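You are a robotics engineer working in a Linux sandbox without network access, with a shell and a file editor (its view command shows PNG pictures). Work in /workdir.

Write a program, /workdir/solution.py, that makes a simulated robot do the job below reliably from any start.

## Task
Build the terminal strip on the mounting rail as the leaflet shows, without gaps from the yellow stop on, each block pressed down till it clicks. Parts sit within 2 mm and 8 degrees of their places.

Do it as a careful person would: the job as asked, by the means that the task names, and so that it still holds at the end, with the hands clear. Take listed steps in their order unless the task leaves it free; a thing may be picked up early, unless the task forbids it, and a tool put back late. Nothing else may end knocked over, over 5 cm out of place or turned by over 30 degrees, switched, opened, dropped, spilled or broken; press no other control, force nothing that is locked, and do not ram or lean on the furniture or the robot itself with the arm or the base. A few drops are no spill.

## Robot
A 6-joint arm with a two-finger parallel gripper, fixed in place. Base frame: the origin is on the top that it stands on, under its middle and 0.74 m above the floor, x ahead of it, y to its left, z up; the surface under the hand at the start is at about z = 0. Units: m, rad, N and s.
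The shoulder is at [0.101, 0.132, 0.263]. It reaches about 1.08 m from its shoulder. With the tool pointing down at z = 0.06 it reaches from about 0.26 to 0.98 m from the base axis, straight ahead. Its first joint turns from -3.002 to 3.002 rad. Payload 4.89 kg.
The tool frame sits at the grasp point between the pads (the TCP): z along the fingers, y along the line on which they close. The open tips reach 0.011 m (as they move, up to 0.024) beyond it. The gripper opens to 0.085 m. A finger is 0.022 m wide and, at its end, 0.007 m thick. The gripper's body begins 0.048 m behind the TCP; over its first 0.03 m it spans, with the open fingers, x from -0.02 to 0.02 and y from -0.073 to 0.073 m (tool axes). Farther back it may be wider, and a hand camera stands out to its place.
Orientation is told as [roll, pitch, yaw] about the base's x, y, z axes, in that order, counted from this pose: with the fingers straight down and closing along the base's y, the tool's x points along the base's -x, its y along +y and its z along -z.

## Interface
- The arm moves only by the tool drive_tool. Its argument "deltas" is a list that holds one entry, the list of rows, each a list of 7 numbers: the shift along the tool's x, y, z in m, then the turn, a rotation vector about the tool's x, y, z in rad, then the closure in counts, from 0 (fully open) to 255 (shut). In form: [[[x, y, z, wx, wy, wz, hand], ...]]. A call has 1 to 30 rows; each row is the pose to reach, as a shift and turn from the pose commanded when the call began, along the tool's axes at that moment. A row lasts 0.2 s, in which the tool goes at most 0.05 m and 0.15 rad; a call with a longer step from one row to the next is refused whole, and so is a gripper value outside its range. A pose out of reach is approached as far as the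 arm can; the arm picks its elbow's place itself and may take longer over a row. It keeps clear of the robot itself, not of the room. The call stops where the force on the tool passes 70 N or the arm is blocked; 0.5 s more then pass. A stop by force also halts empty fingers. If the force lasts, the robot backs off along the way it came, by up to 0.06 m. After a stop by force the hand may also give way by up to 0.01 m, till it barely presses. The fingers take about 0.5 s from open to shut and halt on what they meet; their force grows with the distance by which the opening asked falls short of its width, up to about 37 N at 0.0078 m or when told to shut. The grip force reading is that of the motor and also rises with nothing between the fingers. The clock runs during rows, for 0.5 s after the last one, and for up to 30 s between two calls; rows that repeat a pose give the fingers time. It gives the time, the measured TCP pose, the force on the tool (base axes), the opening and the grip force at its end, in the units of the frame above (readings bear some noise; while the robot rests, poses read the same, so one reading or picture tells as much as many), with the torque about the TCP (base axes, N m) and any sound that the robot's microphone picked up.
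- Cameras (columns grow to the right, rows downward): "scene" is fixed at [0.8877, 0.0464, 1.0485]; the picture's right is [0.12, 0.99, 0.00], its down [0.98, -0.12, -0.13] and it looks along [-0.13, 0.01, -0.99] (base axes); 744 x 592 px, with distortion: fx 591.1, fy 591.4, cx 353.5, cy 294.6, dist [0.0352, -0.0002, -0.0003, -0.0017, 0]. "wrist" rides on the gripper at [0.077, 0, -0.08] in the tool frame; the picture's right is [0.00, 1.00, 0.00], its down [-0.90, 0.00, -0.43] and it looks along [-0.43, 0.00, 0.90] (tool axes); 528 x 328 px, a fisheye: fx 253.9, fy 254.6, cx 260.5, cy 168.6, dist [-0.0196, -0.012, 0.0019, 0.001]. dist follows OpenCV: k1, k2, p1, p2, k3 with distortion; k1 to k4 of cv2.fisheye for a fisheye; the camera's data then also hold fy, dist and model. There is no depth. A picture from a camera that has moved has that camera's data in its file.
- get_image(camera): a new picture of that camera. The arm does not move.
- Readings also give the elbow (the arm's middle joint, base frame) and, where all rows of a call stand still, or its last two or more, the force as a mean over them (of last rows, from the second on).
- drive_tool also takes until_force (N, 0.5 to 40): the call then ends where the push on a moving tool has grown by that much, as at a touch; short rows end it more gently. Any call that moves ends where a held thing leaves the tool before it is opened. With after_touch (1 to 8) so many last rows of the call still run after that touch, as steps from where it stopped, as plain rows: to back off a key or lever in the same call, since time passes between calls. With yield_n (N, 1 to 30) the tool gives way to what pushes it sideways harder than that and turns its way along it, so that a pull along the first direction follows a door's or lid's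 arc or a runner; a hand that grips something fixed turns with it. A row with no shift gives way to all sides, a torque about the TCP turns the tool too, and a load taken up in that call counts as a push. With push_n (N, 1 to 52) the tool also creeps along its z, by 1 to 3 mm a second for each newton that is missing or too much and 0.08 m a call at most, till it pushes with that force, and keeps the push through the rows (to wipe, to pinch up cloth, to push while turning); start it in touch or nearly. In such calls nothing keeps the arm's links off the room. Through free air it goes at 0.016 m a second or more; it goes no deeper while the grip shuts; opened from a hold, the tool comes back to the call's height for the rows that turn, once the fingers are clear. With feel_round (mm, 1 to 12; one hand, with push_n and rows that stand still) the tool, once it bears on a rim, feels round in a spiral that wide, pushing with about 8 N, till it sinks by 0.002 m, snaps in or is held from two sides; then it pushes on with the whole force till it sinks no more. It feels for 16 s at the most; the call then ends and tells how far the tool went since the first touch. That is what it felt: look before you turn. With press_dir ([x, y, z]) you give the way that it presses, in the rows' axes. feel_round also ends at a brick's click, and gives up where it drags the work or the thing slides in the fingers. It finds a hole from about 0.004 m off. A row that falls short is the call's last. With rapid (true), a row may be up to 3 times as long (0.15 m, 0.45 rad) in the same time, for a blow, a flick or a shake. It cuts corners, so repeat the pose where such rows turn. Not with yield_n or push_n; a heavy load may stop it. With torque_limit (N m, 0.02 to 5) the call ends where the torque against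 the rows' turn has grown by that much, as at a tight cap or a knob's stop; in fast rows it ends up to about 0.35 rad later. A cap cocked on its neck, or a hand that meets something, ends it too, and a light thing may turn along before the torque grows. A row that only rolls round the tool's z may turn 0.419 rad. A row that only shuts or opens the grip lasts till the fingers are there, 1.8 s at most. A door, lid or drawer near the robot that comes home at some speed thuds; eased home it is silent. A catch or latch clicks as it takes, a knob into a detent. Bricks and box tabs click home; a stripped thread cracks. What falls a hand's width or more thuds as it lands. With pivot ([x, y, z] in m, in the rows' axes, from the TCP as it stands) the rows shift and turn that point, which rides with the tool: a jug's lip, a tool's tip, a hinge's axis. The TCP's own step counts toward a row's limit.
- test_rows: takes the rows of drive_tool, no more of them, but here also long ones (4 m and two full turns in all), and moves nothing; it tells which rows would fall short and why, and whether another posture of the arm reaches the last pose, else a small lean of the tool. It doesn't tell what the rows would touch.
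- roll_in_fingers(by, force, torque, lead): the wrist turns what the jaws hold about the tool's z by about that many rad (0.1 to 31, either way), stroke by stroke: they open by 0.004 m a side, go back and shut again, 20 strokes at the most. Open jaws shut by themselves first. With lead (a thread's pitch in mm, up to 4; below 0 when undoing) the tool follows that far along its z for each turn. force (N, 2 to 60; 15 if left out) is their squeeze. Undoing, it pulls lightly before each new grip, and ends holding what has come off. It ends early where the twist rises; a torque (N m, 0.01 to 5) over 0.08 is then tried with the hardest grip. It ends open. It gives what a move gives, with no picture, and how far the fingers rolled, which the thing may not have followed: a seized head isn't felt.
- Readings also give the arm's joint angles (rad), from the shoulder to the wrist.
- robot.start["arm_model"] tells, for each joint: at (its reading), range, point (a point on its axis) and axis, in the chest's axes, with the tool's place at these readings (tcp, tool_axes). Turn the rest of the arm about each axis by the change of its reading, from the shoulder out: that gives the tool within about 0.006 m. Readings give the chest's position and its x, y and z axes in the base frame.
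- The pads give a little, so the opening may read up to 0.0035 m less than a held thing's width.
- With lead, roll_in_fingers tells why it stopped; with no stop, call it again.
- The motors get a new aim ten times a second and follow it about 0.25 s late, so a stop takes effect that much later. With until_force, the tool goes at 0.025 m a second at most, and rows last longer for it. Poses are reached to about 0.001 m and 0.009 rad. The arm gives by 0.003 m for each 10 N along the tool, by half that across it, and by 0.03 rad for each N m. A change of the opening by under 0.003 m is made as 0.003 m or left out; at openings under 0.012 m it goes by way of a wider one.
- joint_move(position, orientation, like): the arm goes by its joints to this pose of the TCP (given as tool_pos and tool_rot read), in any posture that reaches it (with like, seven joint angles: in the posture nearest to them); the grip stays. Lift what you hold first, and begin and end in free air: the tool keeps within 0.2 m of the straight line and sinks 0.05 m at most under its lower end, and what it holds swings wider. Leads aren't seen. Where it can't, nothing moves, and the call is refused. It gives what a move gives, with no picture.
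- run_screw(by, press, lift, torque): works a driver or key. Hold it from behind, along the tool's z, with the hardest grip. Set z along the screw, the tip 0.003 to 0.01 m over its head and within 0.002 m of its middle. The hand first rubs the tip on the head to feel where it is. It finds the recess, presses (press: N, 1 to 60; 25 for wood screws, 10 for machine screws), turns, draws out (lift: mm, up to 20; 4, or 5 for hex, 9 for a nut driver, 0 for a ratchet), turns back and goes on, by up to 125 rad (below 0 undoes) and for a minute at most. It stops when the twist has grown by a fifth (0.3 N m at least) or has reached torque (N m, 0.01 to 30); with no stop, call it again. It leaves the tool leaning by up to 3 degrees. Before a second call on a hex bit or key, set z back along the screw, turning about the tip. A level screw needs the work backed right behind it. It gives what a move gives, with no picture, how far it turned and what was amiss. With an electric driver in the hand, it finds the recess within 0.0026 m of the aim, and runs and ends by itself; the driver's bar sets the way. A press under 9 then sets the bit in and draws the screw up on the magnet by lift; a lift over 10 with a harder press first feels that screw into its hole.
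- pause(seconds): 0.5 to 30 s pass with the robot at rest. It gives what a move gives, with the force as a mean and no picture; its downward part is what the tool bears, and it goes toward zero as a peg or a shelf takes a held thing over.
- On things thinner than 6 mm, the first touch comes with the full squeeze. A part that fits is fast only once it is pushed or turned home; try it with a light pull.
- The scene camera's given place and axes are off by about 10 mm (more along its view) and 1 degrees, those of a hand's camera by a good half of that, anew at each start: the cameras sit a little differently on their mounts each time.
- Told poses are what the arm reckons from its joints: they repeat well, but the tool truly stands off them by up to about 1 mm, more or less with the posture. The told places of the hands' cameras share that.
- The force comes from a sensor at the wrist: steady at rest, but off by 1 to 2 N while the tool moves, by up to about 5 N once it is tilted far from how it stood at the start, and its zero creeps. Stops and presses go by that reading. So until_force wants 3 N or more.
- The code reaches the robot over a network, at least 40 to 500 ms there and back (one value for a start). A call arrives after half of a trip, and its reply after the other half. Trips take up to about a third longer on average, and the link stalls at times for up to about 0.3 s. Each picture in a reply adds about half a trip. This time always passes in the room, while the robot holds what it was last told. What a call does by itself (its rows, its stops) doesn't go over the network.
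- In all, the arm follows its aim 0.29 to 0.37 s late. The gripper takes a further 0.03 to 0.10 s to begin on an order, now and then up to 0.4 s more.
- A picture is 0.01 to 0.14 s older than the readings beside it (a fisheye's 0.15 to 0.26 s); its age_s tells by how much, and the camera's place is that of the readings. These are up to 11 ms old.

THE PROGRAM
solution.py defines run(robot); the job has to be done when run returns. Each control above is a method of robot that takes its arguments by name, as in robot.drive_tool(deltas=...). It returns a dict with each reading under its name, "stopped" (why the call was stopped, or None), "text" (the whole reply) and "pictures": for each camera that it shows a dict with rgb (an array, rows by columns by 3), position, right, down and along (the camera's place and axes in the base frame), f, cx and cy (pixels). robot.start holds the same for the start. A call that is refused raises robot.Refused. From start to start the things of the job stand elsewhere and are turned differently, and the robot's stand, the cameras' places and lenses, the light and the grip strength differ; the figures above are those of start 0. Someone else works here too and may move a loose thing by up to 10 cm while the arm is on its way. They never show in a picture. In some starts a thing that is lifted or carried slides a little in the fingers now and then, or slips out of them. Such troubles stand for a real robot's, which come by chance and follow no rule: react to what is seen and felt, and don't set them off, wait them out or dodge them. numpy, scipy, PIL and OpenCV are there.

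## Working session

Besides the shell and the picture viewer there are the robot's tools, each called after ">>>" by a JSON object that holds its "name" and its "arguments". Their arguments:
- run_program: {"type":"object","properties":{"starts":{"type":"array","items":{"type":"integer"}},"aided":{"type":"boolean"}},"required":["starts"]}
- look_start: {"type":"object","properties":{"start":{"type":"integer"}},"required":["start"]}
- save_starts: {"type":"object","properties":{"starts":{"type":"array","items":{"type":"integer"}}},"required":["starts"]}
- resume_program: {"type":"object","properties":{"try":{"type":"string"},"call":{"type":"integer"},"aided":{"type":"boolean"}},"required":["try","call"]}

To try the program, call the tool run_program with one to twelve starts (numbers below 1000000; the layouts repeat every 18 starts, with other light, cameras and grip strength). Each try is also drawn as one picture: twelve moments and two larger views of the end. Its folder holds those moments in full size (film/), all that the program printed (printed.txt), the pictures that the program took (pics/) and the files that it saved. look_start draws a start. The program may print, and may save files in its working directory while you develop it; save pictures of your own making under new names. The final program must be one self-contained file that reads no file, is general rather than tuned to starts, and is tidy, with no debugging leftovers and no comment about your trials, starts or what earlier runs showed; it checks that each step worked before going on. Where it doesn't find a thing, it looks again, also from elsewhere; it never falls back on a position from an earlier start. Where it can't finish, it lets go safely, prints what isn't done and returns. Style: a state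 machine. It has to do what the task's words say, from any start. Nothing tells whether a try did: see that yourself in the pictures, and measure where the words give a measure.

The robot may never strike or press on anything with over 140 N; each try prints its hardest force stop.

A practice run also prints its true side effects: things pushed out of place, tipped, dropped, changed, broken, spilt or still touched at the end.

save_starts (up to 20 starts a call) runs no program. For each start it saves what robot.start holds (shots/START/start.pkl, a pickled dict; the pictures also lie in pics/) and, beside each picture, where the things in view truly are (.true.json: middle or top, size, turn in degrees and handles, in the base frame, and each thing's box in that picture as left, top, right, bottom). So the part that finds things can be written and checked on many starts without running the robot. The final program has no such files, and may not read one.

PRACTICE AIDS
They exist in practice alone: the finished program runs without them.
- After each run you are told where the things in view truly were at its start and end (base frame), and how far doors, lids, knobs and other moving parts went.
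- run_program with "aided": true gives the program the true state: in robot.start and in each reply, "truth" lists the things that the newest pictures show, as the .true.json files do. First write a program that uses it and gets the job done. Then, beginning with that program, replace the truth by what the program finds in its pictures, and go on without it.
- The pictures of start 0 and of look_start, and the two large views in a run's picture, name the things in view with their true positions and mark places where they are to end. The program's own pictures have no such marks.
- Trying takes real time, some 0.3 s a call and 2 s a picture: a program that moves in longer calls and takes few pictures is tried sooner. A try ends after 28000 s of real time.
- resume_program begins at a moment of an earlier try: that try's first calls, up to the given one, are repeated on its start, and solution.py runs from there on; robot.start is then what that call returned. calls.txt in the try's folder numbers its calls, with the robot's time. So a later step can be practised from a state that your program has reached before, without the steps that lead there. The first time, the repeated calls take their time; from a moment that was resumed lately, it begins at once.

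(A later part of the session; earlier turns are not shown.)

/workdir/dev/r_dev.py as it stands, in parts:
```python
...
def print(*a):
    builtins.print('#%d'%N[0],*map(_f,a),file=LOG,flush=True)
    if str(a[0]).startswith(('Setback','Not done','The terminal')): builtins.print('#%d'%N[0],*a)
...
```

View /workdir/v/grey.png

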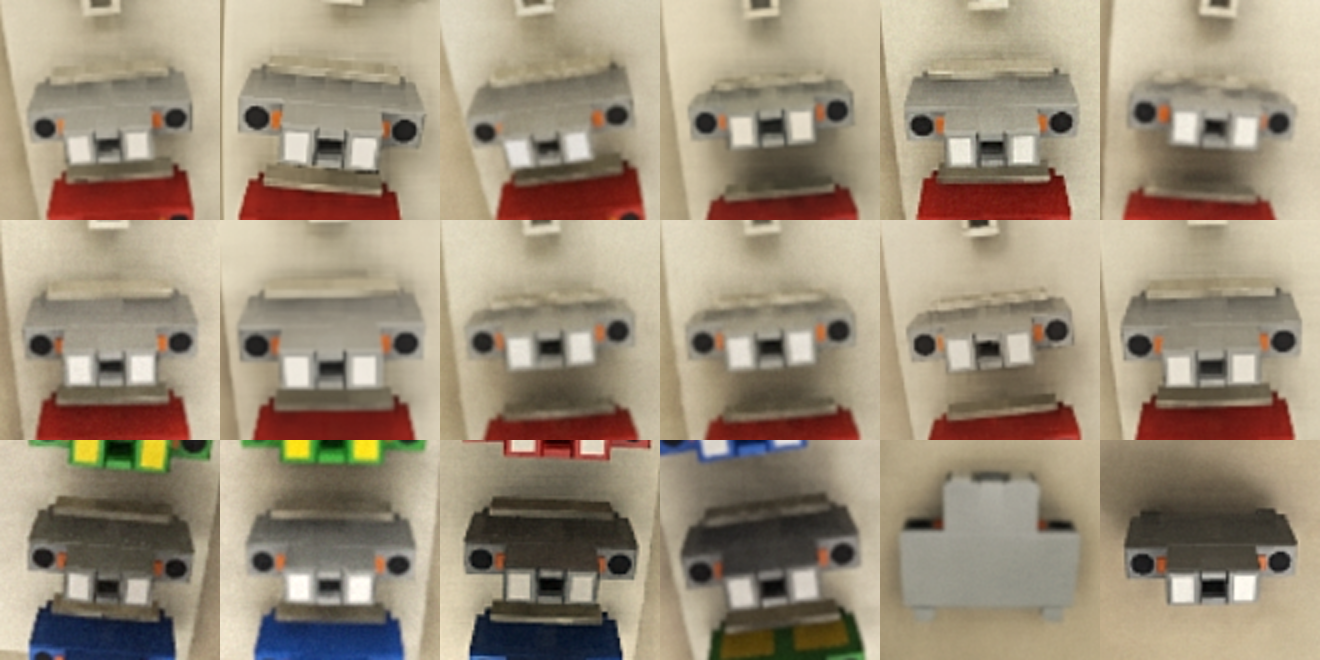

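```bash
cd /workdir && cat > dev/t_flip.py <<'EOF'
import glob,re,collections
n=collections.Counter(); near=[]
for f in sorted(glob.glob('/workdir/runs/0[2-4]*/log.txt')):
    for l in open(f):
        m=re.match(r'#(\d+) (inspect|glimpse|examined|plug) (.*)',l.strip())
        if not m: continue
        body=re.sub(r"\[('.*)?\]$","",m[3]).split()
        try: fill,sup=float(body[-2]),float(body[-1])
        except ValueError: continue
        n[m[2]]+=1
        if fill<=0 and sup>0.42:
            print('FLIP' if fill>0.42-sup else 'stay',f.split('/')[-2],l.strip()[:130])
print(n)
EOF
python dev/t_flip.py
```

```text
stay 022_start6 #475 plug 13 [-0.35 -1.54 -0.  ] 0.0434 0 -0.446 0.534
stay 022_start6 #489 plug 13 [-2.2   0.19 -0.  ] 0.0477 0 -0.414 0.638
stay 022_start6 #496 plug 13 [-0.21  2.53  0.  ] 0.0534 0 -0.677 0.563
stay 022_start6 #503 plug 13 [-2.91  1.39  0.  ] 0.0197 0 -0.418 0.587
stay 022_start6 #510 plug 13 [-8.98  9.52 -0.02] 0.0956 9.79e-07 -0.136 0.538
FLIP 022_start6 #524 plug 13 [-11.35   9.28   0.01] 0.098 4.26e-06 -0.103 0.538
stay 022_start6 #580 plug 13 [-0.7  -2.06 -0.  ] 0.0348 0 -0.459 0.55
stay 022_start6 #594 plug 13 [-2.02 -0.18 -0.  ] 0.00646 0 -0.43 0.618
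stay 023_start6 #2 plug 13 [-0.4  -1.83 -0.  ] 0.0435 0 -0.473 0.541
stay 023_start6 #14 plug 13 [-3.95 -1.1  -0.  ] 0.00757 0 -0.475 0.497
stay 023_start6 #26 plug 13 [-3.27 -1.63 -0.  ] 0.00565 0 -0.48 0.444
stay 023_start6 #38 plug 13 [-3.78 -0.61 -0.  ] 0.0236 0 -0.449 0.507
stay 023_start6 #50 plug 13 [-3.46 -1.93 -0.  ] 0.00931 0 -0.477 0.499
stay 023_start6 #62 plug 13 [-3.12 -1.87 -0.  ] 0.0218 0 -0.497 0.464
stay 023_start6 #74 plug 13 [-2.62 -2.74 -0.  ] 0.0099 0 -0.514 0.428
stay 023_start6 #98 plug 13 [-4.28 -0.73 -0.  ] 0.00841 0 -0.457 0.468
stay 023_start6 #110 plug 13 [-4.15 -1.12 -0.  ] 0.00054 0 -0.46 0.492
stay 023_start6 #134 plug 13 [-3.05 -2.03 -0.  ] 0.0123 0 -0.504 0.435
stay 023_start6 #182 plug 13 [-4.02 -1.19 -0.  ] 0.0211 0 -0.425 0.454
stay 023_start6 #242 plug 13 [-4.43 -1.24 -0.  ] 0.00367 0 -0.462 0.452
stay 024_start6 #2 plug 13 [-0.52 -1.74 -0.  ] 0.0473 0 -0.458 0.517
stay 025_start11 #280 glimpse jumper [0.53  0.372 0.068] 0 -0.262 0.425 []
FLIP 025_start11 #288 glimpse jumper [0.547 0.365 0.078] 2.59e-06 -0.114 0.626 []
stay 025_start15 #47 glimpse white marker [0.577 0.705 0.046] 1.38e-06 -0.092 0.493 []
stay 028_start39 #502 glimpse jumper [0.52  0.371 0.078] 5.48e-06 -0.0778 0.442 []
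stay 028_start39 #528 plug 13 [-4.55 -2.13 -0.  ] 0.0276 0 -0.442 0.536
stay 041_start313 #334 plug 14 [ 0.36  2.22 -0.  ] 0.00103 0 -0.873 0.438
FLIP 044_start416 #84 inspect grey terminal [ 0.37  -0.28  -0.001] 0.00175 9.1e-05 -0.0298 0.672
FLIP 044_start416 #89 glimpse grey terminal [ 0.771 -0.385  0.032] 6.26e-05 -0.038 0.56 []
Counter({'inspect': 979, 'glimpse': 542, 'examined': 478, 'plug': 465})
```

```bash
cd /workdir && grep -H "examined grey\|inspect grey" runs/0[2-4]*/log.txt | awk '$NF<0.52' | sed 's/runs.//; s/.log.txt//; s/terminal//; s/  */ /g' | cut -c1-140; echo; grep -H "examined" runs/0[2-4]*/log.txt | grep -v grey | awk '$NF<0.52' | sed 's/runs.//; s/.log.txt//; s/terminal//; s/  */ /g' | cut -c1-140; sed -n 1,72p src/35_fit.py
```

```text
020_start12:#116 examined grey [ 0.657 -0.267 0.019] [ 0.849 0.376 -0.371] 0.000867 0.775 0.458
020_start12:#151 inspect grey [0.77 0.126 0.002] 0.0184 0.000639 0.835 0.449
020_start12:#182 examined grey [ 0.557 -0.406 0.024] [ 0.004 0.729 -0.685] 0.000339 0.803 0.439
020_start12:#210 inspect grey [1.293 0.339 0.002] 0.00121 0.000593 0.811 0.434
020_start7:#96 examined grey [ 0.438 -0.41 0.02 ] [0.746 0.003 0.666] 0.000919 0.765 0.463
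020_start7:#138 inspect grey [ 0.043 -0.166 -0.001] 0.0117 0.000379 0.767 0.481
022_start7:#96 examined grey [ 0.502 -0.536 0.006] [ 1. -0. -0.002] 0.00139 0.933 0.451
022_start7:#150 inspect grey [ 0.288 0.152 -0.011] 0.00148 0.000689 0.922 0.451
022_start7:#164 inspect grey [0.714 1.022 0.002] 0.00152 0.000657 0.938 0.432
022_start8:#143 inspect grey [ 0.001 -0.37 0. ] 0.00212 0.000195 0.874 0.396
025_start10:#79 examined grey [ 0.451 -0.555 0.027] [-0.006 0.73 -0.683] 0.000601 0.832 0.451
025_start10:#137 inspect grey [ 0.78 -1.6 -0. ] 0.0506 0.000138 0.808 0.329
025_start10:#144 examined grey [ 0.452 -0.555 0.025] [-0.003 0.728 -0.686] 0.000578 0.865 0.503
025_start10:#158 inspect grey [-0.308 -0.746 0.001] 0.0219 0.000145 0.944 0.337
025_start11:#98 examined grey [0.54 0.475 0.025] [ 0.002 -0.001 -1. ] 0.000604 0.807 0.43
025_start11:#121 inspect grey [ 0.206 -0.35 0.014] 0.00584 0.000263 0.9 0.494
025_start11:#135 inspect grey [-1.62 1.5 -0.01] 0.0267 0.000209 0.865 0.439
025_start5:#95 examined grey [ 0.591 -0.639 0.006] [1. 0.001 0. ] 0.00118 0.869 0.418
025_start5:#166 inspect grey [-0.738 -0.292 0.003] 0.00374 0.000777 0.915 0.484
028_start36:#137 inspect grey [ 0.024 -0.21 0.007] 0.00946 0.000497 0.78 0.396
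028_start36:#144 examined grey [ 0.722 -0. 0.006] [ 1. 0. -0.] 0.00105 0.8 0.406
028_start36:#182 inspect grey [ 0.568 0.568 -0.001] 0.00477 0.000423 0.732 0.368
028_start36:#189 examined grey [0.665 0.255 0.006] [ 1. -0. -0.] 0.00116 0.757 0.447
028_start36:#204 examined grey [0.65 0.224 0.006] [ 1. -0. 0.] 0.0013 0.758 0.476
028_start36:#217 examined grey [0.65 0.223 0.006] [1. 0. 0.001] 0.00101 0.72 0.419
028_start36:#272 examined grey [0.65 0.223 0.006] [ 1. -0. 0.002] 0.00143 0.761 0.499
028_start45:#149 examined grey [0.654 0.199 0.006] [ 1. 0.002 -0.002] 0.00133 0.802 0.474
028_start45:#163 inspect grey [ 0.218 -0.335 0.003] 0.00343 0.000564 0.746 0.44
028_start50:#135 examined grey [0.681 0.241 0.006] [ 1. -0.001 0.001] 0.00155 0.918 0.488
028_start50:#157 inspect grey [-0.098 -0.319 0.006] 0.00137 0.000844 0.934 0.51

020_start6:#347 examined earth [ 0.853 -0.378 0.032] [ 0.756 -0.616 -0.221] 0.000198 0.45 0.313
020_start6:#397 examined end stop [ 0.808 -0.385 0.03 ] [-0.057 -0.016 -0.998] 6.75e-05 0.172 0.301
020_start6:#410 examined end stop [ 0.812 -0.384 0.033] [-0.002 1. -0.002] 4.86e-05 0.147 0.226
020_start6:#418 examined end stop [ 0.626 -0.142 0.081] [-0.002 -0.001 1. ] 0 -0.478 0.223
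020_start6:#429 examined end stop [ 0.809 -0.386 0.03 ] [ 0. 0. -1.] 8.85e-05 0.236 0.25
020_start6:#444 examined end stop [ 0.808 -0.386 0.031] [-0.091 -0.023 -0.996] 6.84e-05 0.231 0.284
020_start6:#459 examined end stop [ 0.813 -0.383 0.033] [0.002 1. 0.001] 0.000102 0.326 0.255
020_start6:#474 examined end stop [ 0.809 -0.386 0.03 ] [ 0. 0. -1.] 0.000106 0.256 0.273
020_start6:#482 examined end stop [ 0.627 -0.138 0.091] [0.001 1. 0.003] 0 -0.461 0.307
020_start6:#493 examined end stop [ 0.806 -0.383 0.03 ] [-0.001 0. -1. ] 0.000119 0.299 0.31
020_start6:#501 examined end stop [ 0.629 -0.139 0.091] [-0.001 1. 0.001] 0 -0.438 0.307
020_start6:#512 examined end stop [ 0.813 -0.383 0.033] [-0.001 1. -0.001] 0.000103 0.276 0.28
020_start6:#527 examined end stop [ 0.809 -0.386 0.03 ] [ 0. 0.001 -1. ] 9.31e-05 0.246 0.258
020_start6:#555 examined end stop [ 0.808 -0.385 0.03 ] [-0.001 0. -1. ] 9.61e-05 0.21 0.273
020_start6:#570 examined end stop [ 0.812 -0.383 0.033] [0. 1. 0.002] 9.72e-05 0.296 0.256
020_start6:#578 examined end stop [ 0.627 -0.137 0.091] [0. 1. 0.001] 0 -0.431 0.293
020_start6:#589 examined end stop [ 0.806 -0.383 0.03 ] [-0.001 -0.001 -1. ] 0.000115 0.285 0.309
020_start6:#597 examined end stop [ 0.632 -0.165 0.043] [-0.121 -0.827 0.549] 3.07e-08 0.0416 0.167
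020_start6:#608 examined end stop [ 0.807 -0.384 0.03 ] [ 0.001 -0. -1. ] 9.4e-05 0.197 0.286
020_start7:#59 examined end stop [ 0.324 -0.437 0.03 ] [-0.001 -0. 1. ] 0.00052 0.729 0.475
022_start7:#59 examined end stop [ 0.322 -0.438 0.03 ] [0.001 0.01 1. ] 0.000357 0.685 0.456
025_start11:#286 examined jumper [0.438 0.391 0.004] [-0. 1. -0.001] 0.000142 0.487 0.376
025_start11:#294 examined jumper [0.438 0.391 0.004] [-0.003 1. 0.001] 0.000139 0.528 0.354
025_start15:#41 examined white marker [0.784 0.729 0.022] [-0.138 0.956 -0.26 ] 2.19e-05 0.119 0.189
025_start15:#51 examined white marker [0.632 0.669 0.038] [ 0.449 -0.353 -0.821] 2.95e-06 0.00562 0.134
029_start60:#42 examined white marker [ 0.418 -0.107 0.014] [-0.001 0.001 1. ] 0.000416 0.845 0.515
030_start66:#42 examined white marker [ 0.573 -0.457 0.014] [ 0.002 -0.002 1. ] 0.00028 0.64 0.502
030_start70:#33 examined white marker [0.639 0.314 0.019] [-0.108 0.983 0.151] 2.91e-05 0.308 0.253
032_start113:#49 examined jumper [ 0.026 -0.459 0.03 ] [0.982 0.143 0.122] 3.02e-05 0.351 0.29
037_start228:#42 examined white marker [ 0.573 -0.457 0.014] [ 0.001 -0.003 1. ] 0.000274 0.68 0.488
037_start64:#42 examined white marker [ 0.566 -0.333 0.014] [0. 0.003 1. ] 0.000362 0.75 0.505
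040_start313:#45 examined white marker [ 0.513 -0.025 0.004] [ 1. -0.001 -0.002] 0.000264 0.883 0.317
040_start313:#49 examined white marker [ 0.479 -0.026 0.004] [ 1. -0.002 -0. ] 0.000203 0.915 0.26
040_start313:#57 examined white marker [ 0.477 -0.026 0.004] [ 1. 0. -0.001] 0.000225 0.908 0.28
040_start313:#61 examined white marker [ 0.478 -0.026 0.004] [ 1. -0.002 -0.001] 0.000209 0.918 0.266
# ------------------------------------------------------ fitting poses to edges

# Edge points of a thing (in its own frame) and the lines on which a view shows them.
Marks = namedtuple("Marks", "view thing points pixels normals weights")


def expected_edges(view, thing, others, margin=1.5):
    """The thing's edge points that this view should show as a clean step in colour.

    Each gets two steps: with what lies beyond the edge in the light, and in the thing's shade.
    """
    points = carry(thing.T, thing.shape.points)
    pixels = view.project(points)
    along = view.project(points + 1e-4 * thing.shape.tangents @ thing.T[:3, :3].T) - pixels
    rows = np.flatnonzero(view.shows(pixels) & (np.linalg.norm(along, axis=1) > 0.3e-4 / view.pixel_size(thing.middle)))
    if len(rows) == 0:
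        return rows, pixels[rows], pixels[rows], np.zeros((0, 2, 3))
    pixels, normals = pixels[rows], unit(along[rows]) @ np.array([[0, 1], [-1, 0]])
    beside = pixels + normals * np.array([-margin, -0.15, 0.15, margin])[:, None, None]
    hits = cast([thing] + others + view.robot, view.eye, view.rays(beside))
    colours, far = shaded(hits).reshape(4, -1, 3), hits.far.reshape(4, -1)
    behind = far[1:3] - np.linalg.norm(points[rows] - view.eye, axis=1)
    slack = 0.4 * MM + 0.6 * view.pixel_size(thing.middle)
    steps = colours[2] - colours[1]
    size = np.linalg.norm(steps, axis=1)
    clutter = np.linalg.norm(colours[0] - colours[1], axis=1) + np.linalg.norm(colours[3] - colours[2], axis=1)
    on_robot = (hits.thing.reshape(4, -1) > len(others)).any(0)
    good = (np.abs(behind.min(0)) < slack) & (size > 22) & (clutter < 0.35 * size) & ~on_robot
    in_shade = colours[1:3] * np.where(behind > 3 * slack, 0.75, 1)[..., None]
    return rows[good], pixels[good], normals[good], np.stack([steps, in_shade[1] - in_shade[0]], 1)[good]


def find_edges(view, thing, others, reach):
    """Looks up to reach pixels to either side of each expected edge point for its step."""
    rows, pixels, normals, steps = expected_edges(view, thing, others)
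    if len(rows) == 0:
        return Marks(view, thing, thing.shape.points[rows], pixels, normals, np.zeros(0))
    offsets = np.arange(-reach - 1.5, reach + 1.51, 0.5)
    across = pixels[:, None] + normals[:, None] * offsets[:, None]
    along = normals[:, None, ::-1] * [1, -1]
    profile = sum(cv2.remap(view.rgb, (across + k * along).astype(np.float32), None, cv2.INTER_CUBIC)
                  for k in (-1, 0, 1)) / 3
    rise = np.einsum("nkc,nsc->nks", profile[:, 3:] - profile[:, :-3], unit(steps)).max(2)
    at = (offsets[3:] + offsets[:-3])[1:-1] / 2
    before, middle, after = rise[:, :-2], rise[:, 1:-1], rise[:, 2:]
    scores = middle * np.exp(-0.5 * (at / reach) ** 2) * ((middle >= before) & (middle >= after))
    best = np.arange(len(rows)), scores.argmax(1)
    bend = np.minimum(before[best] - 2 * middle[best] + after[best], -1e-6)
    offset = at[best[1]] + np.clip(0.25 * (before[best] - after[best]) / bend, -0.25, 0.25)
    weights = np.where(scores[best] > 0, np.clip((middle[best] - 5) / 20, 0, 1), 0)
    return Marks(view, thing, thing.shape.points[rows], pixels + normals * offset[:, None], normals, weights)


def misses(marks):
    """By how many pixels each edge point misses its line."""
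    return ((marks.view.project(carry(marks.thing.T, marks.points)) - marks.pixels) * marks.normals).sum(1)


def vouched(marks, thing):
    """The marks that fit their own picture, handed over to another estimate of the same thing."""
    return marks._replace(thing=thing, weights=marks.weights / (1 + (misses(marks) / 0.6) ** 2))


def edge_support(all_marks, tolerance=1.0):
    """The share of the expected edge points that are found where they should be."""
    found = sum((m.weights * np.exp(-0.5 * (misses(m) / tolerance) ** 2)).sum() for m in all_marks)
    return found / (sum(len(m.weights) for m in all_marks) + 5)


class Freedom:
    """Things that move as one, or a camera's mount, and how far they may stray (mm and rad)."""
```

```bash
cd /workdir && cmp solution.py dev/final_042.py && echo same && wc -l solution.py src/*.py && ls dev && cat final.sh build.sh
```

```text
same
  2179 solution.py
    22 src/00_head.py
   243 src/10_geom.py
   202 src/20_shapes.py
   242 src/30_view.py
   131 src/35_fit.py
   242 src/37_parts.py
   179 src/40_arm.py
    72 src/45_route.py
   188 src/50_grips.py
   262 src/60_cell.py
   404 src/70_job.py
  4366 total
L.py
board.pkl
board2.pkl
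board3.pkl
coarse.pkl
ed.py
final_038.py
final_042.py
geom_old.py
grey.pkl
leaf.pkl
lg.sh
m_board.py
m_board2.py
m_small.py
m_tray.py
meas.py
moved.py
r_args.py
r_dev.py
r_drop.py
r_jump.py
r_knock.py
r_leaf.py
r_pinch.py
r_resume.py
r_slip.py
r_stop.py
r_survey.py
sheet.py
t.py
t2.py
t_close.py
t_cmp.py
t_cmp2.py
t_cmp3.py
t_col.py
t_col2.py
t_conv.py
t_ev.py
t_exam.py
t_fix.py
t_flat.py
t_flip.py
t_glimpse.py
t_grey.py
t_held.py
t_hint.py
t_insp.py
t_leaf.py
t_leaf2.py
t_leaf3.py
t_leaf4.py
t_noway.py
t_open.py
t_part.py
t_plan.py
t_rest.py
t_roomy.py
t_roomy2.py
t_route.py
t_route2.py
t_route3.py
t_route4.py
t_white.py
tidy1.py
tray.pkl
unused.py
#!/bin/bash
cd /workdir; python - <<'PY'
import glob, re
text = "\n\n\n".join(open(f).read().strip("\n") for f in sorted(glob.glob("src/*.py"))) + "\n"
text = "".join(l for l in text.splitlines(True) if not re.match(r"\s*trace\(", l))
text = text.replace("import Rotation\n\n\n# ---", "import Rotation\n\n# ---")
open("solution.py", "w").write(text)
PY
python -m py_compile solution.py && wc -l solution.py
#!/bin/bash
# usage: build.sh [extra files...]
cd /workdir; cat src/*.py "$@" > solution.py; python -m py_compile solution.py && wc -l solution.py
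```

```bash
cd /workdir && cat src/60_cell.py
```

```text
# --------------------------------------------------- what is known of the table

LEAST_MATCH = 0.5       # of a fixture's colours with a picture
LEAFLET_MATCH = 0.57    # stricter, since the leaflet is not measured from close by afterwards
LEAST_SUPPORT = 0.42    # of a thing's edges by a picture
PARK_HEIGHT = 0.38
ROUGH_MARGIN, FINE_MARGIN = 0.022, 0.008    # round the leaflet, before and after the scene camera is aligned
# Distance, aim along the board, facing (in half turns) and pitch of the views of the board.
BOARD_VIEWS = [(0.3, 0, 0.5, 0), (0.2, -0.06, 0, 0), (0.2, 0.06, 0, 0.44), (0.19, 0.06, 0.5, -0.26),
               (0.2, 0.06, 1, 0), (0.2, -0.06, 1, 0.44), (0.19, -0.06, -0.5, -0.26)]
# The room over a spot of the table that a leaning hand needs, on top of what an upright one does.
LEANING_ROOM = Shape([box(1, 1, (0, 60), "hand"), box(30, 30, (60, 120), "hand"), box(90, 90, (120, 200), "hand")], 0.1)


def convincing(sighting):
    return sighting.fill > 0 and sighting.support > LEAST_SUPPORT


def measure_fixture(view, name, T, others):
    """Finds a fixture near T in this view alone. Returns its fitted things and their edges, or None."""
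    T, score = search_fixture(view, name, places=places_round(T))
    things = stocked(name, T)
    marks = fit([view], Freedom(things, 10, (0.02, 0.02, 0.05)), others, (6, 4, 2.5, 1.5))
    trace("measure", name, round(score, 2), round(edge_support(marks), 2))
    return (things, marks) if score > 0.8 * LEAST_MATCH and edge_support(marks) > LEAST_SUPPORT else None


class Cell:
    """The arm, its cameras, and the things on the table as last seen."""

    def __init__(self, robot):
        self.arm = Arm(robot)
        self.mounts = {"scene": Mount(), "wrist": Mount()}
        self.fixtures = {}
        self.measured = set()
        self.loose = []
        self.built = {}
        self.held = None
        self.overview = None
        self.just_seen = None
        self.dismissed = []
        self.knocked = False    # whether a move through free air met something

    def things(self, without=None):
        return [t for t in [*self.fixtures.values(), *self.built.values(), *self.loose] if t is not without]

    def look(self, camera="wrist"):
        picture = self.arm.picture(camera)
        robot = hand_things(self.arm.pose, self.arm.width) + STAND
        if camera == "scene":
            robot += link_things(self.arm.pose)
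        return View(picture, self.mounts[camera], robot)

    def travel(self, goals, opening=None):
        """Goes through free air to the first of these poses that a clear way leads to."""
        self.just_seen = None
        obstacles, width = obstacles_of(self.things()), max(self.arm.width, opening or 0)
        for goal in goals:
            if posture(goal).spare > -0.02 and clearance(goal, obstacles, width, load=self.held) > 0:
                rows = route(self.arm.aim, goal, obstacles, width, self.held)
                if rows:
                    if opening:
                        self.arm.closure = self.arm.count_for(opening)
                    if not self.arm.follow(rows + rows[-1:], free=True):
                        self.knocked = "left the tool" not in self.arm.stopped
                        raise Setback(f"the move was stopped: {self.arm.stopped}")
                    return
        raise Unreachable("no clear way leads there")

    def roomy(self, poses):
        """Those of the poses that leave the arm and the open hand good room, also to rise from there."""
        obstacles = obstacles_of(self.things())
        return (T for T in poses
                if all(clearance(moved(T, rise * UP), obstacles, FULLY_OPEN) > 0.015 for rise in (0, 0.07, 0.14)))

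    def look_from(self, poses):
        self.travel(self.roomy(poses), FULLY_OPEN)
        return self.look()

    def look_at(self, target, distance, yaw=None, pitch=0.0):
        return self.look_from(T for far in (distance, distance + 0.05, distance + 0.12)
                              for T in viewpoints(target, far, self.arm.aim, yaw, pitch))

    def park(self, swing=0.0):
        """Lifts the hand and draws it back, out of the scene camera's way.

        The first joint turns only by this swing, since the shoulder's housing could sweep the leaflet.
        """
        here = self.arm.aim
        if "leaflet" not in self.fixtures:
            with contextlib.suppress(Unreachable):
                self.travel([moved(here, UP * max(0.0, PARK_HEIGHT - here[2, 3]))])
        facing = posture(here).angles[0] + swing
        planes = [shift(*SHOULDER[:2]) @ turn(z=facing * share) @ shift(y=WRIST_SIDE) for share in (1, 0.5, 0)]
        self.travel(self.roomy(plane @ pose(TOOL_DOWN, (reach, 0, PARK_HEIGHT + rise)) for plane in planes
                               for reach in (0.28, 0.33, 0.38, 0.44, 0.52) for rise in (0, 0.06)))

    def survey(self, bearing):
        """A view from the hand, held high over the table in this direction."""
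        return self.look_from(turn(0, 0, bearing) @ pose(turn(0, -0.44)[:3, :3] @ TOOL_DOWN, (reach, 0, PARK_HEIGHT))
                              for reach in (0.6, 0.5))

    def sight_fixtures(self, view):
        """Notes roughly where the fixtures stand that this view shows and that are still missing."""
        for name in (*TRAY_SLOTS, "board"):
            if name not in self.fixtures:
                T, score = search_fixture(view, name, self.things())
                trace("sight", name, round(score, 2))
                if score > LEAST_MATCH:
                    self.fixtures[name] = Thing(name, FIXTURES[name], T)
        if "leaflet" not in self.fixtures and "board" in self.fixtures:
            behind_board = places_round(self.fixtures["board"].T @ shift(y=0.25), (0.25, 0.15, 0.5), 8000)
            T, score = max((search_fixture(view, "leaflet", self.things(), places) for places in (None, behind_board)),
                           key=lambda found: found[1])
            trace("sight", "leaflet", round(score, 2))
            if score > LEAFLET_MATCH:
                self.fixtures["leaflet"] = Thing("leaflet", FIXTURES["leaflet"], T, ROUGH_MARGIN)

    def resight_leaflet(self):
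        """The leaflet is the only tall thing, so after a knock in free air its place is in doubt."""
        before, self.knocked = self.fixtures.pop("leaflet", None), False
        with contextlib.suppress(Setback):
            self.park()
            self.sight_fixtures(self.look("scene"))
        if before:
            self.fixtures.setdefault("leaflet", before)

    def measure_board(self):
        """Looks at the board from all round. This fixes its pose and the wrist camera's mount.

        The other fixtures move along with the board, since their rough poses share its error.
        """
        board, mount = self.fixtures["board"], Freedom([self.mounts["wrist"]], 8, 0.015)
        stand = Freedom([board, *self.things(without=board)], (40, 40, 1), (0.002, 0.002, 0.1))
        yaw, all_marks = heading(board.T), []
        for distance, along, facing, pitch in BOARD_VIEWS:
            view = self.look_at(carry(board.T, (along, 0, 0.02)), distance, yaw + facing * math.pi, pitch)
            found = measure_fixture(view, "board", board.T, [])
            if found:
                all_marks.append(vouched(found[1][0], board))
                for reach in (60, 20, 10):
                    adjust(all_marks, [stand, mount], reach, finest=3)
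                trace("  board", board.T[:3, 3], heading(board.T), self.mounts["wrist"].T[:3, 3], edge_support(all_marks))
        if len(all_marks) < 4 or edge_support(all_marks) < LEAST_SUPPORT:
            del self.fixtures["board"]
            raise Setback("the board is not where it seemed to be")

    def measure_tray(self, name):
        tray = self.fixtures[name]
        views = []
        for facing in (0.5, -0.5):
            view = self.look_at(tray.middle, 0.26, heading(tray.T) + facing * math.pi)
            found = measure_fixture(view, name, tray.T, [])
            if found:
                views.append(view)
                tray.T = shift(*found[0][0].T[:2, 3]) @ turn(0, 0, heading(found[0][0].T))
        if not views:
            del self.fixtures[name]
            raise Setback(f"the {name} is not where it seemed to be")
        things = stocked(name, tray.T)
        fit(views, Freedom(things, (5, 5, 1), (0.002, 0.002, 0.03)), [], (4, 2.5, 1.5))
        tray.T = things[0].T
        self.loose += things[1:]

    def align_scene_camera(self, view):
        """Corrects the scene camera's mount by the measured fixtures, then places the leaflet anew."""
        all_marks = []
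        for name in ("board", *TRAY_SLOTS):
            T = self.fixtures[name].T
            found = measure_fixture(view, name, T, [])
            if found:
                all_marks += map(vouched, found[1], stocked(name, T))
        mount = Freedom([view.mount], 20, 0.03)
        for reach in (60, 20, 10):
            adjust(all_marks, [mount], reach, finest=2)
        trace("scene", view.mount.T[:3, 3], edge_support(all_marks))
        leaflet = self.fixtures["leaflet"]
        leaflet.T, leaflet.margin = search_fixture(view, "leaflet", places=places_round(leaflet.T))[0], FINE_MARGIN

    def missing(self):
        """The kinds of the parts whose places are not known."""
        have = [t.kind for t in [*self.built.values(), *self.loose, self.held] if t]
        return list((Counter(seat.kind for seat in SEATS) - Counter(have)).elements())

    def in_work_area(self, point):
        return -0.01 < point[2] < 0.13 and np.linalg.norm(point - SHOULDER) < 1.25 and any(
            np.linalg.norm(point - self.fixtures[name].middle) < 0.4 for name in ("board", *TRAY_SLOTS))

    def doubted(self, view, point):
        """The loose parts near the point that the view does not show where they were."""
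        return [t for t in self.loose if np.linalg.norm(t.middle - point) < 0.09
                and gainsays(view, t, self.things(without=t))]

    def examine(self, point, kinds):
        """Looks at a point from two sides, and notes the part of these kinds that lies there."""
        first = self.look_at(point, 0.17)
        doubted = self.doubted(first, point)
        known = [t for t in self.things() if t not in doubted]
        glimpse = max((locate_part(kind, [first], known, point, 0.025) for kind in kinds), key=lambda s: s.score)
        trace("glimpse", glimpse.thing.kind, glimpse.thing.middle, glimpse[1:], [t.kind for t in doubted])
        if glimpse.fill < 0 or glimpse.support < 0.4 * LEAST_SUPPORT:
            return False
        point, before = glimpse.thing.middle, unit(first.eye - glimpse.thing.middle)
        views = [first, self.look_from(T for far in (0.17, 0.22, 0.29) for T in sorted(
            viewpoints(point, far, self.arm.aim), key=lambda T: max(0.82, -before @ T[:3, :3] @ CAMERA_ALONG)))]
        seen = max((locate_part(kind, views, known, point, 0.02, [glimpse.thing.T] * (kind == glimpse.thing.kind))
                    for kind in kinds), key=lambda s: s.score)
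        trace("examined", seen.thing.kind, seen.thing.middle, seen.thing.T[2, :3], seen[1:])
        if not convincing(seen):
            return False
        self.loose.append(seen.thing)
        self.just_seen = seen.thing
        for part in doubted:
            if gap_between(boxes_of([part]), boxes_of([seen.thing])) < -2.5 * MM \
                    or all(gainsays(view, part, self.things(without=part)) for view in views):
                self.loose.remove(part)
        return True

    def follow_hints(self, view, most):
        """Examines up to so many spots of each colour at which this view hints at missing parts."""
        known = self.things()
        evidence = Evidence(view, known)
        hints = [(strength, KINDS[kind].paint, point) for kind in set(self.missing())
                 for strength, point in hints_of(kind, evidence, known) if self.in_work_area(point)]
        tries = Counter()
        for strength, paint, point in sorted(hints, key=lambda hint: -hint[0]):
            alike = {kind for kind in self.missing() if KINDS[kind].paint == paint}
            done = [p for colour, p in self.dismissed if colour == paint]
            done += [t.middle for t in self.loose if KINDS[t.kind].paint == paint and t not in known]
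            if alike and tries[paint] < most and all(np.linalg.norm(point - p) > 0.018 for p in done):
                trace("hint", paint, strength, point)
                tries[paint] += 1
                with contextlib.suppress(Unreachable):
                    if self.examine(point, alike):
                        continue
                self.dismissed.append((paint, point))

    def sweep_points(self):
        """Points that cover the work area, when each is looked at from high above."""
        board = self.fixtures["board"].T
        points = [self.fixtures[name].middle for name in ("board", *TRAY_SLOTS)]
        return points + list(carry(board, [(x, y, 0) for x in (-0.4, -0.14, 0.14, 0.4) for y in (-0.2, 0.12)]))

    def free_spots(self):
        """Bare spots of the table, with room round them and in easy reach; the best first."""
        board = self.fixtures["board"].T
        spots = carry(board, [(x, y, 0) for x in np.arange(-0.4, 0.41, 0.02) for y in np.arange(-0.3, 0.21, 0.02)])
        spots[:, 2] = 0
        room = gaps_between(LEANING_ROOM.boxes, boxes_of(self.things()), spots, 0.13)
        ring = [(r * math.cos(a), r * math.sin(a), 0) for r in (0.02, 0.045) for a in np.arange(8) * math.pi / 4]
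        pixels = self.overview.project(spots[:, None] + ring)
        bare = mismatch(tint(cv2.blur(self.overview.rgb, (3, 3))[self.overview.index(pixels)]), PAINTS["table"]) < 9
        reach = np.linalg.norm(spots[:, :2] - SHOULDER[:2], axis=1)
        scores = (room + 0.5 * (bare & self.overview.shows(pixels)).mean(1) - (room < 0.04)
                  - 0.7 * np.maximum(0, np.abs(reach - 0.6) - 0.08)
                  - 0.1 * np.linalg.norm(spots - board[:3, 3], axis=1))
        obstacles = obstacles_of(self.things())

        def cramped(spot):
            return clearance(pose(TOOL_DOWN, spot + 0.1 * UP), obstacles, FULLY_OPEN) < TRAVEL_CLEARANCE

        return sorted(spots[leaders(scores, spots / 0.1, 8)], key=cramped)[:3]
```

```bash
cd /workdir && cat src/70_job.py
```

```text
# ---------------------------------------------------------- the state machine

GUARD = 7.0             # N; a push that ends an approach
HARDEST_PUSH = 32.0     # N, for clicking a block in
SIDE_GAP = 4 * MM       # a block comes down this far from its neighbour
UNSEEN_SLIDE = 8 * MM   # a part may have slid this far in the fingers since it was last looked at
MOST_SETBACKS = 20      # with no part added to the strip in between
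MOST_TRIES = 3          # to fit a part with one and the same grip


class Job:
    """Each state is a method that does one step, checks it, and returns the next state."""

    def __init__(self, robot):
        self.cell = Cell(robot)
        self.arm = self.cell.arm
        self.plan = None
        self.lost_at = None     # where a missing part was last known to be
        self.searched = False   # since the last setback
        self.searches = 0
        self.setbacks = 0
        self.tries = 0

    def run(self):
        state = self.sight
        while state not in (self.finish, self.give_up):
            trace("STATE", state.__name__)
            try:
                state = state()
            except Exception as setback:    # a fit that breaks down also calls for a fresh look
                print(f"Setback: {setback}")
                trace("".join(__import__("traceback").format_exception(setback)) * (not isinstance(setback, Setback)))
                self.setbacks += 1
                self.searched = False
                state = self.withdraw if isinstance(setback, Unreachable) and not self.cell.held else self.recover
            if self.setbacks > MOST_SETBACKS:
                state = self.give_up
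        state()

    @property
    def seat(self):
        """The number of the first seat that is still empty."""
        return min(set(range(len(SEATS))) - set(self.cell.built), default=None)

    def seated(self, index):
        """The part as it is to sit in this seat."""
        kind = SEATS[index].kind
        return Thing(kind, KINDS[kind].shape, self.cell.fixtures["board"].T @ SEATS[index].T)

    def at_hand(self):
        """The known loose parts that fit the next seat."""
        return [t for t in self.cell.loose if t.kind == SEATS[self.seat].kind]

    # Finding things

    def sight(self):
        """Finds the board, the trays and the leaflet roughly; the first look comes before any move."""
        cell = self.cell
        cell.sight_fixtures(cell.look("scene"))
        for swing in (0.0, 0.9, -1.8):
            cell.park(swing)
            cell.overview = cell.look("scene")
            cell.sight_fixtures(cell.overview)
            if len(cell.fixtures) == len(FIXTURES):
                return self.measure
        for bearing in (0.0, 0.5, 1.0, -0.5, -1.0):
            cell.sight_fixtures(cell.survey(bearing))
            if len(cell.fixtures) == len(FIXTURES):
                return self.measure
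        raise Setback("cannot find the " + ", ".join(sorted(set(FIXTURES) - set(cell.fixtures))))

    def measure(self):
        """Measures the board and the trays from close by, then looks for the small parts."""
        cell = self.cell
        if "board" not in cell.measured:
            cell.measure_board()
            cell.measured.add("board")
        for name in TRAY_SLOTS:
            if name not in cell.measured:
                cell.measure_tray(name)
                cell.measured.add(name)
        cell.align_scene_camera(cell.overview)
        cell.measured.add("leaflet")
        cell.follow_hints(cell.overview, 5)
        return self.choose

    def search(self):
        """Looks for missing parts: where one was lost, then with the scene camera, then all over the table."""
        cell = self.cell
        cell.dismissed.clear()
        if self.lost_at is not None:
            point, self.lost_at = self.lost_at, None
            with contextlib.suppress(Unreachable):
                view = cell.look_at(point, 0.25)
                if self.plug_shows(self.seat, view):
                    return self.note_seated
                cell.follow_hints(view, 2)
        if cell.missing():
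            with contextlib.suppress(Unreachable):
                cell.park((0.0, 0.7, -0.7)[self.searches % 3])
            self.searches += 1
            cell.overview = cell.look("scene")
            cell.follow_hints(cell.overview, 4)
        for point in cell.sweep_points():
            if not self.at_hand():
                with contextlib.suppress(Unreachable):
                    cell.follow_hints(cell.look_at(point, 0.32, 2.4 * self.searches), 1)
        if not self.at_hand():
            raise Setback(f"cannot find the {SEATS[self.seat].kind}")
        self.searched = True
        return self.choose

    def lose(self, part, why):
        """Forgets where the part is, and returns the setback."""
        if part is self.cell.held:
            self.cell.held, self.lost_at = None, carry(self.arm.pose, part.middle) * (1, 1, 0) + 0.03 * UP
        else:
            self.cell.loose.remove(part)
            self.lost_at = part.middle
        return Setback(why)

    # Deciding what to move

    def plan_for(self, part, ignored=None):
        """The plan that brings the part to the next seat, or else to where it can be taken well; or None."""
        others = [t for t in self.cell.things(without=part) if t is not ignored]
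        direct = None
        if part in self.at_hand() and all(t is part for t in self.in_the_way()):
            direct = plan_move(part, seat_targets(self.seated(self.seat).T), others)
        if direct and (direct.cost < AWKWARD or not KINDS[part.kind].stands):
            return direct
        seat = self.seated([seat.kind for seat in SEATS].index(part.kind)).T
        aside = plan_setting_down(part, seat, self.cell.free_spots(), others)
        return aside._replace(cost=aside.cost + AWKWARD) if aside else direct

    def in_the_way(self):
        """Loose parts that lie where the strip is still to grow."""
        to_come = boxes_of([self.seated(k) for k in range(len(SEATS)) if k not in self.cell.built])
        return [t for t in self.cell.loose if gap_between(boxes_of([t]), to_come) < 0.015]

    def blockers(self, part):
        """The loose neighbours, of which any one keeps the hand from this part."""
        near = [t for t in self.cell.loose if t is not part and np.linalg.norm(t.middle - part.middle) < 0.09]
        return [t for t in near if self.plan_for(part, ignored=t)]

    def choose(self):
        if len(self.cell.measured) < len(FIXTURES):
            return self.sight
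        if self.seat is None:
            return self.check_strip
        if not self.at_hand() or (self.cell.missing() and not self.searched):
            return self.search
        parts = self.in_the_way() or self.at_hand()
        plans = list(filter(None, map(self.plan_for, parts))) \
            or list(filter(None, map(self.plan_for, self.blockers(parts[0]))))
        if not plans:
            return self.shove
        self.plan = min(plans, key=lambda plan: plan.cost)
        return self.pick if self.plan.thing is self.cell.just_seen else self.inspect

    def inspect(self):
        """A last look at the part from close by, since it may have been moved."""
        cell, part = self.cell, self.plan.thing
        tool = part.T @ inv(self.plan.hold)
        view = cell.look_at(part.middle, 0.17, heading(tool @ pose(TOOL_DOWN)))
        seen = relocate_part(part, view, cell.things(without=part))
        trace("inspect", part.kind, (seen.thing.middle - part.middle) / MM, apart(seen.thing.T, part.T)[1], seen[1:])
        if not convincing(seen) or np.linalg.norm(seen.thing.middle - part.middle) > 4 * MM:
            raise self.lose(part, f"the {part.kind} is not where it was")
        part.T = seen.thing.T
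        self.plan = self.plan_for(part) or self.plan
        return self.pick

    def shove(self):
        """Pushes a part that the jaws cannot get round into the open."""
        cell, arm, part = self.cell, self.arm, (self.in_the_way() or self.at_hand())[0]
        if part is not cell.just_seen:
            raise self.lose(part, f"the {part.kind} is hard to get at")
        plan = plan_shove(part, cell.free_spots()[0], cell.things(without=part))
        if plan is None:
            raise self.lose(part, f"there is no way to take the {part.kind}")
        trace("shove", plan.way, lean_of(plan.tool[:3, :3]))
        cell.travel([raised(plan.tool, SHUT)], SHUT)
        if arm.line(plan.tool, step=0.005, until_force=GUARD):
            arm.line(moved(plan.tool, plan.way), step=0.003, until_force=GUARD)
            trace("shoved", arm.force - arm.idle_force, arm.pose[:3, 3] - plan.tool[:3, 3])
            part.T = moved(part.T, arm.pose[:3, 3] - plan.tool[:3, 3])
            arm.line(moved(arm.aim, -2 * MM * unit(plan.way)))
        raise self.lose(part, f"the {part.kind} had to be pushed into the open")

    # Moving it

    def holds(self):
        return -4 < self.arm.width - self.plan.width < 2.5 and self.arm.width > 1

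    def check_grip(self):
        if not self.holds():
            raise self.lose(self.cell.held, f"the {self.cell.held.kind} is not between the jaws")

    def pick(self):
        cell, arm, plan = self.cell, self.arm, self.plan
        part, load = plan.thing, Thing(plan.thing.kind, plan.thing.shape, plan.hold)
        tool = part.T @ inv(plan.hold)
        trace("plan", part.kind, plan.width, inv(plan.hold)[:3, 3] / MM, lean_of(tool[:3, :3]), lean_of((plan.target @ inv(plan.hold))[:3, :3]), plan.cost, plan.target[:3, 3], plan.target[2, 2])
        cell.travel([raised(tool, plan.opening)], plan.opening)
        if not arm.line(tool, step=0.005, rest=1, until_force=GUARD):
            raise self.lose(part, f"the hand met something on its way down to the {part.kind}")
        x, _, z = (inv(arm.pose) @ part.T)[:3, 3]
        arm.grip(0)
        trace("gripped", arm.width, arm.force - arm.idle_force)
        cell.loose.remove(part)
        cell.held, self.tries = Thing(part.kind, part.shape, pose(plan.hold[:3, :3], (x, plan.hold[1, 3], z))), 0
        self.check_grip()
        lifted = arm.line(moved(tool, 0.02 * UP), step=0.007) and arm.line(raised(tool, plan.width, load))
        self.check_grip()
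        if not lifted:
            raise Setback(f"the {part.kind} does not come free")
        return self.bring

    def bound_for_seat(self):
        return apart(self.plan.target, self.seated(self.seat).T)[0] < MM

    def tool_at_target(self):
        return self.plan.target @ inv(self.cell.held.T)

    def bring(self):
        """Brings the part over its place, and looks how far it has slid in the fingers."""
        cell, arm, held = self.cell, self.arm, self.cell.held
        self.tries += 1
        cell.travel([raised(self.tool_at_target(), self.plan.width, held)])
        self.check_grip()
        downs = [held.T[:3, :3] @ -T[2, :3] for T in (self.plan.thing.T, self.plan.target)]
        seen = locate_held(held, cell.look(), arm.pose, cell.things(), unit(sum(downs) * (1, 0, 1)))
        now = inv(arm.pose) @ seen.thing.T
        trace("held", held.kind, (carry(now, held.shape.middle) - held.middle) / MM, seen[1:])
        if seen.support > 0.3 and apart(now, held.T)[0] > 2.5 * MM:
            held.T = now
        if not self.bound_for_seat():
            return self.set_down
        return self.plug_in if SEATS[self.seat].hosts else self.click_in

    def lower(self, T):
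        arrived = self.arm.line(T, step=0.005, until_force=GUARD)
        self.check_grip()
        if not arrived:
            raise Setback(f"the {self.cell.held.kind} met something on its way down")

    def sink(self, tool):
        """Lowers the part till it touches; tells how far above this pose the tool is then."""
        self.arm.touch(moved(tool, -4 * MM * UP))
        self.check_grip()
        trace("sunk", self.arm.force - self.arm.idle_force, (self.arm.pose[:3, 3] - tool[:3, 3]) / MM, self.arm.clicked)
        return self.arm.pose[2, 3] - tool[2, 3]

    def click_in(self):
        """Lowers a block beside its neighbour, closes the gap, and presses till it clicks."""
        cell, arm, held = self.cell, self.arm, self.cell.held
        along = cell.fixtures["board"].T[:3, 0]
        tool = moved(self.tool_at_target(), (0.3, 1.2, -0.6)[(self.tries - 1) % 3] * MM * along)
        for height, gap in ((0.05, SIDE_GAP), (0.014, SIDE_GAP), (0.014, 0)):
            self.lower(moved(tool, height * UP + gap * along))
        for height in np.arange(self.sink(tool) - 4 * MM, -15 * MM, -2.5 * MM):
            if arm.clicked or arm.bearing() > HARDEST_PUSH or not arm.line(moved(tool, height * UP), step=0.003):
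                break
            trace("push", height, arm.force - arm.idle_force, (arm.pose[:3, 3] - tool[:3, 3]) / MM, arm.clicked)
        if not arm.clicked:
            raise Setback(f"the {held.kind} did not click")
        return self.release

    def plug_in(self):
        """Lowers a jumper or marker into its slot, feeling round for it if need be."""
        arm, tool = self.arm, self.tool_at_target()
        self.lower(moved(tool, PLUG_DEPTH * MM * UP + UNSEEN_SLIDE * UP))
        height = self.sink(tool)
        if height > UNSEEN_SLIDE:
            arm.feel_round(2 + self.tries, GUARD)
            trace("felt", arm.force - arm.idle_force, (arm.pose[:3, 3] - tool[:3, 3]) / MM)
            tool[:2, 3] = arm.pose[:2, 3]
            height = self.sink(tool)
        if height > UNSEEN_SLIDE:
            raise Setback(f"the {self.cell.held.kind} does not go into its slot")
        arm.line(moved(tool, (height - 3 * MM) * UP), step=0.002)
        trace("pressed", arm.force - arm.idle_force, (arm.pose[:3, 3] - tool[:3, 3]) / MM)
        return self.release

    def set_down(self):
        tool = self.tool_at_target()
        self.arm.line(moved(tool, UNSEEN_SLIDE * UP), step=0.005, until_force=GUARD)
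        self.sink(tool)
        return self.release

    def let_go(self):
        """Stops pressing, opens the jaws a little and draws back."""
        arm = self.arm
        if arm.bearing() > 3:
            arm.line(arm.pose, step=0.004)
        arm.grip(max(arm.width, self.plan.width) + RELEASE_PLAY)
        self.cell.held = None
        arm.line(moved(arm.aim, 0.02 * UP), step=0.007)
        arm.line(raised(arm.aim, arm.width), free=True)

    def release(self):
        held = self.cell.held
        self.let_go()
        if not self.bound_for_seat():
            self.cell.loose.append(Thing(held.kind, held.shape, self.plan.target))
            self.setbacks += 1
            return self.choose
        return self.check_plug if SEATS[self.seat].hosts else self.note_seated

    # Checking

    def plug_shows(self, index, view):
        """Whether this is the seat of a jumper or marker, and the view shows one in it."""
        if not SEATS[index].hosts:
            return False
        plug = self.seated(index)
        seen = relocate_part(plug, view, self.cell.things(without=self.cell.built.get(index)))
        far, angle = apart(seen.thing.T, plug.T)
        trace("plug", index, (seen.thing.middle - plug.middle) / MM, angle, seen[1:])
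        return convincing(seen) and far < 2 * MM and angle < math.radians(8)

    def plug_sits(self, index):
        """Looks at a jumper or marker from one side and, if in doubt, from others."""
        plug, yaw = self.seated(index), heading(self.cell.fixtures["board"].T)
        return any(self.plug_shows(index, self.cell.look_at(plug.middle, 0.19, yaw + facing * math.pi))
                   for facing in (0.25, -0.75, 0.75))

    def check_plug(self):
        if not self.plug_sits(self.seat):
            self.lost_at = self.seated(self.seat).middle
            raise Setback(f"the {SEATS[self.seat].kind} is not in its slot")
        return self.note_seated

    def note_seated(self):
        self.cell.built[self.seat], self.setbacks = self.seated(self.seat), 0
        return self.choose

    def check_strip(self):
        """The blocks are locked, but the jumpers and markers could have been knocked out."""
        cell, board = self.cell, self.cell.fixtures["board"]
        view = cell.look_at(self.seated(len(STRIP)).middle, 0.21, heading(board.T) + 0.5 * math.pi)
        for index in range(len(STRIP), len(SEATS)):
            if not self.plug_shows(index, view) and not self.plug_sits(index):
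                self.lost_at = cell.built.pop(index).middle
                raise Setback(f"the {SEATS[index].kind} has left its slot")
        return self.finish

    # Setbacks and ends

    def withdraw(self):
        """With no clear way on from here, the empty hand starts anew from its parking place."""
        with contextlib.suppress(Unreachable):
            self.cell.park()
        return self.choose

    def recover(self):
        """Gets the hand back into free air. A part that will not go in is put aside, to be taken anew."""
        cell, arm = self.cell, self.arm
        if cell.held:
            with contextlib.suppress(Setback):
                self.check_grip()
        if not cell.held and arm.closure == 255:
            arm.grip(max(arm.width, self.plan.width) + RELEASE_PLAY)
        arm.line(raised(arm.aim, arm.width, cell.held, least=0), step=0.01, free=True)
        if cell.knocked:
            cell.resight_leaflet()
        if not cell.held:
            return self.choose
        if self.tries >= MOST_TRIES:
            self.aim_aside()
        return self.bring

    def aim_aside(self):
        cell = self.cell
        target = resting_place(cell.held, self.plan.width, cell.free_spots(), cell.things())
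        if target is not None:
            self.plan = self.plan._replace(target=target)

    def give_up(self):
        """Puts down what is in the hand, draws back, and tells what is left to do."""
        cell, arm = self.cell, self.arm
        with contextlib.suppress(Setback):
            arm.line(raised(arm.aim, arm.width, cell.held, least=0), step=0.01, free=True)
            if cell.held:
                self.aim_aside()
                cell.travel([raised(self.tool_at_target(), self.plan.width, cell.held)])
                self.set_down()
        with contextlib.suppress(Setback):
            if cell.held:
                arm.touch(moved(arm.aim, -0.1 * UP))
                self.let_go()
            cell.park()
        left = [seat.kind for k, seat in enumerate(SEATS) if k not in cell.built]
        print("Not done. Still to be fitted: " + (", ".join(left) or "nothing, but the last check failed") + ".")

    def finish(self):
        with contextlib.suppress(Setback):
            self.cell.park()
        print("The terminal strip is built.")


def run(robot):
    Job(robot).run()
```

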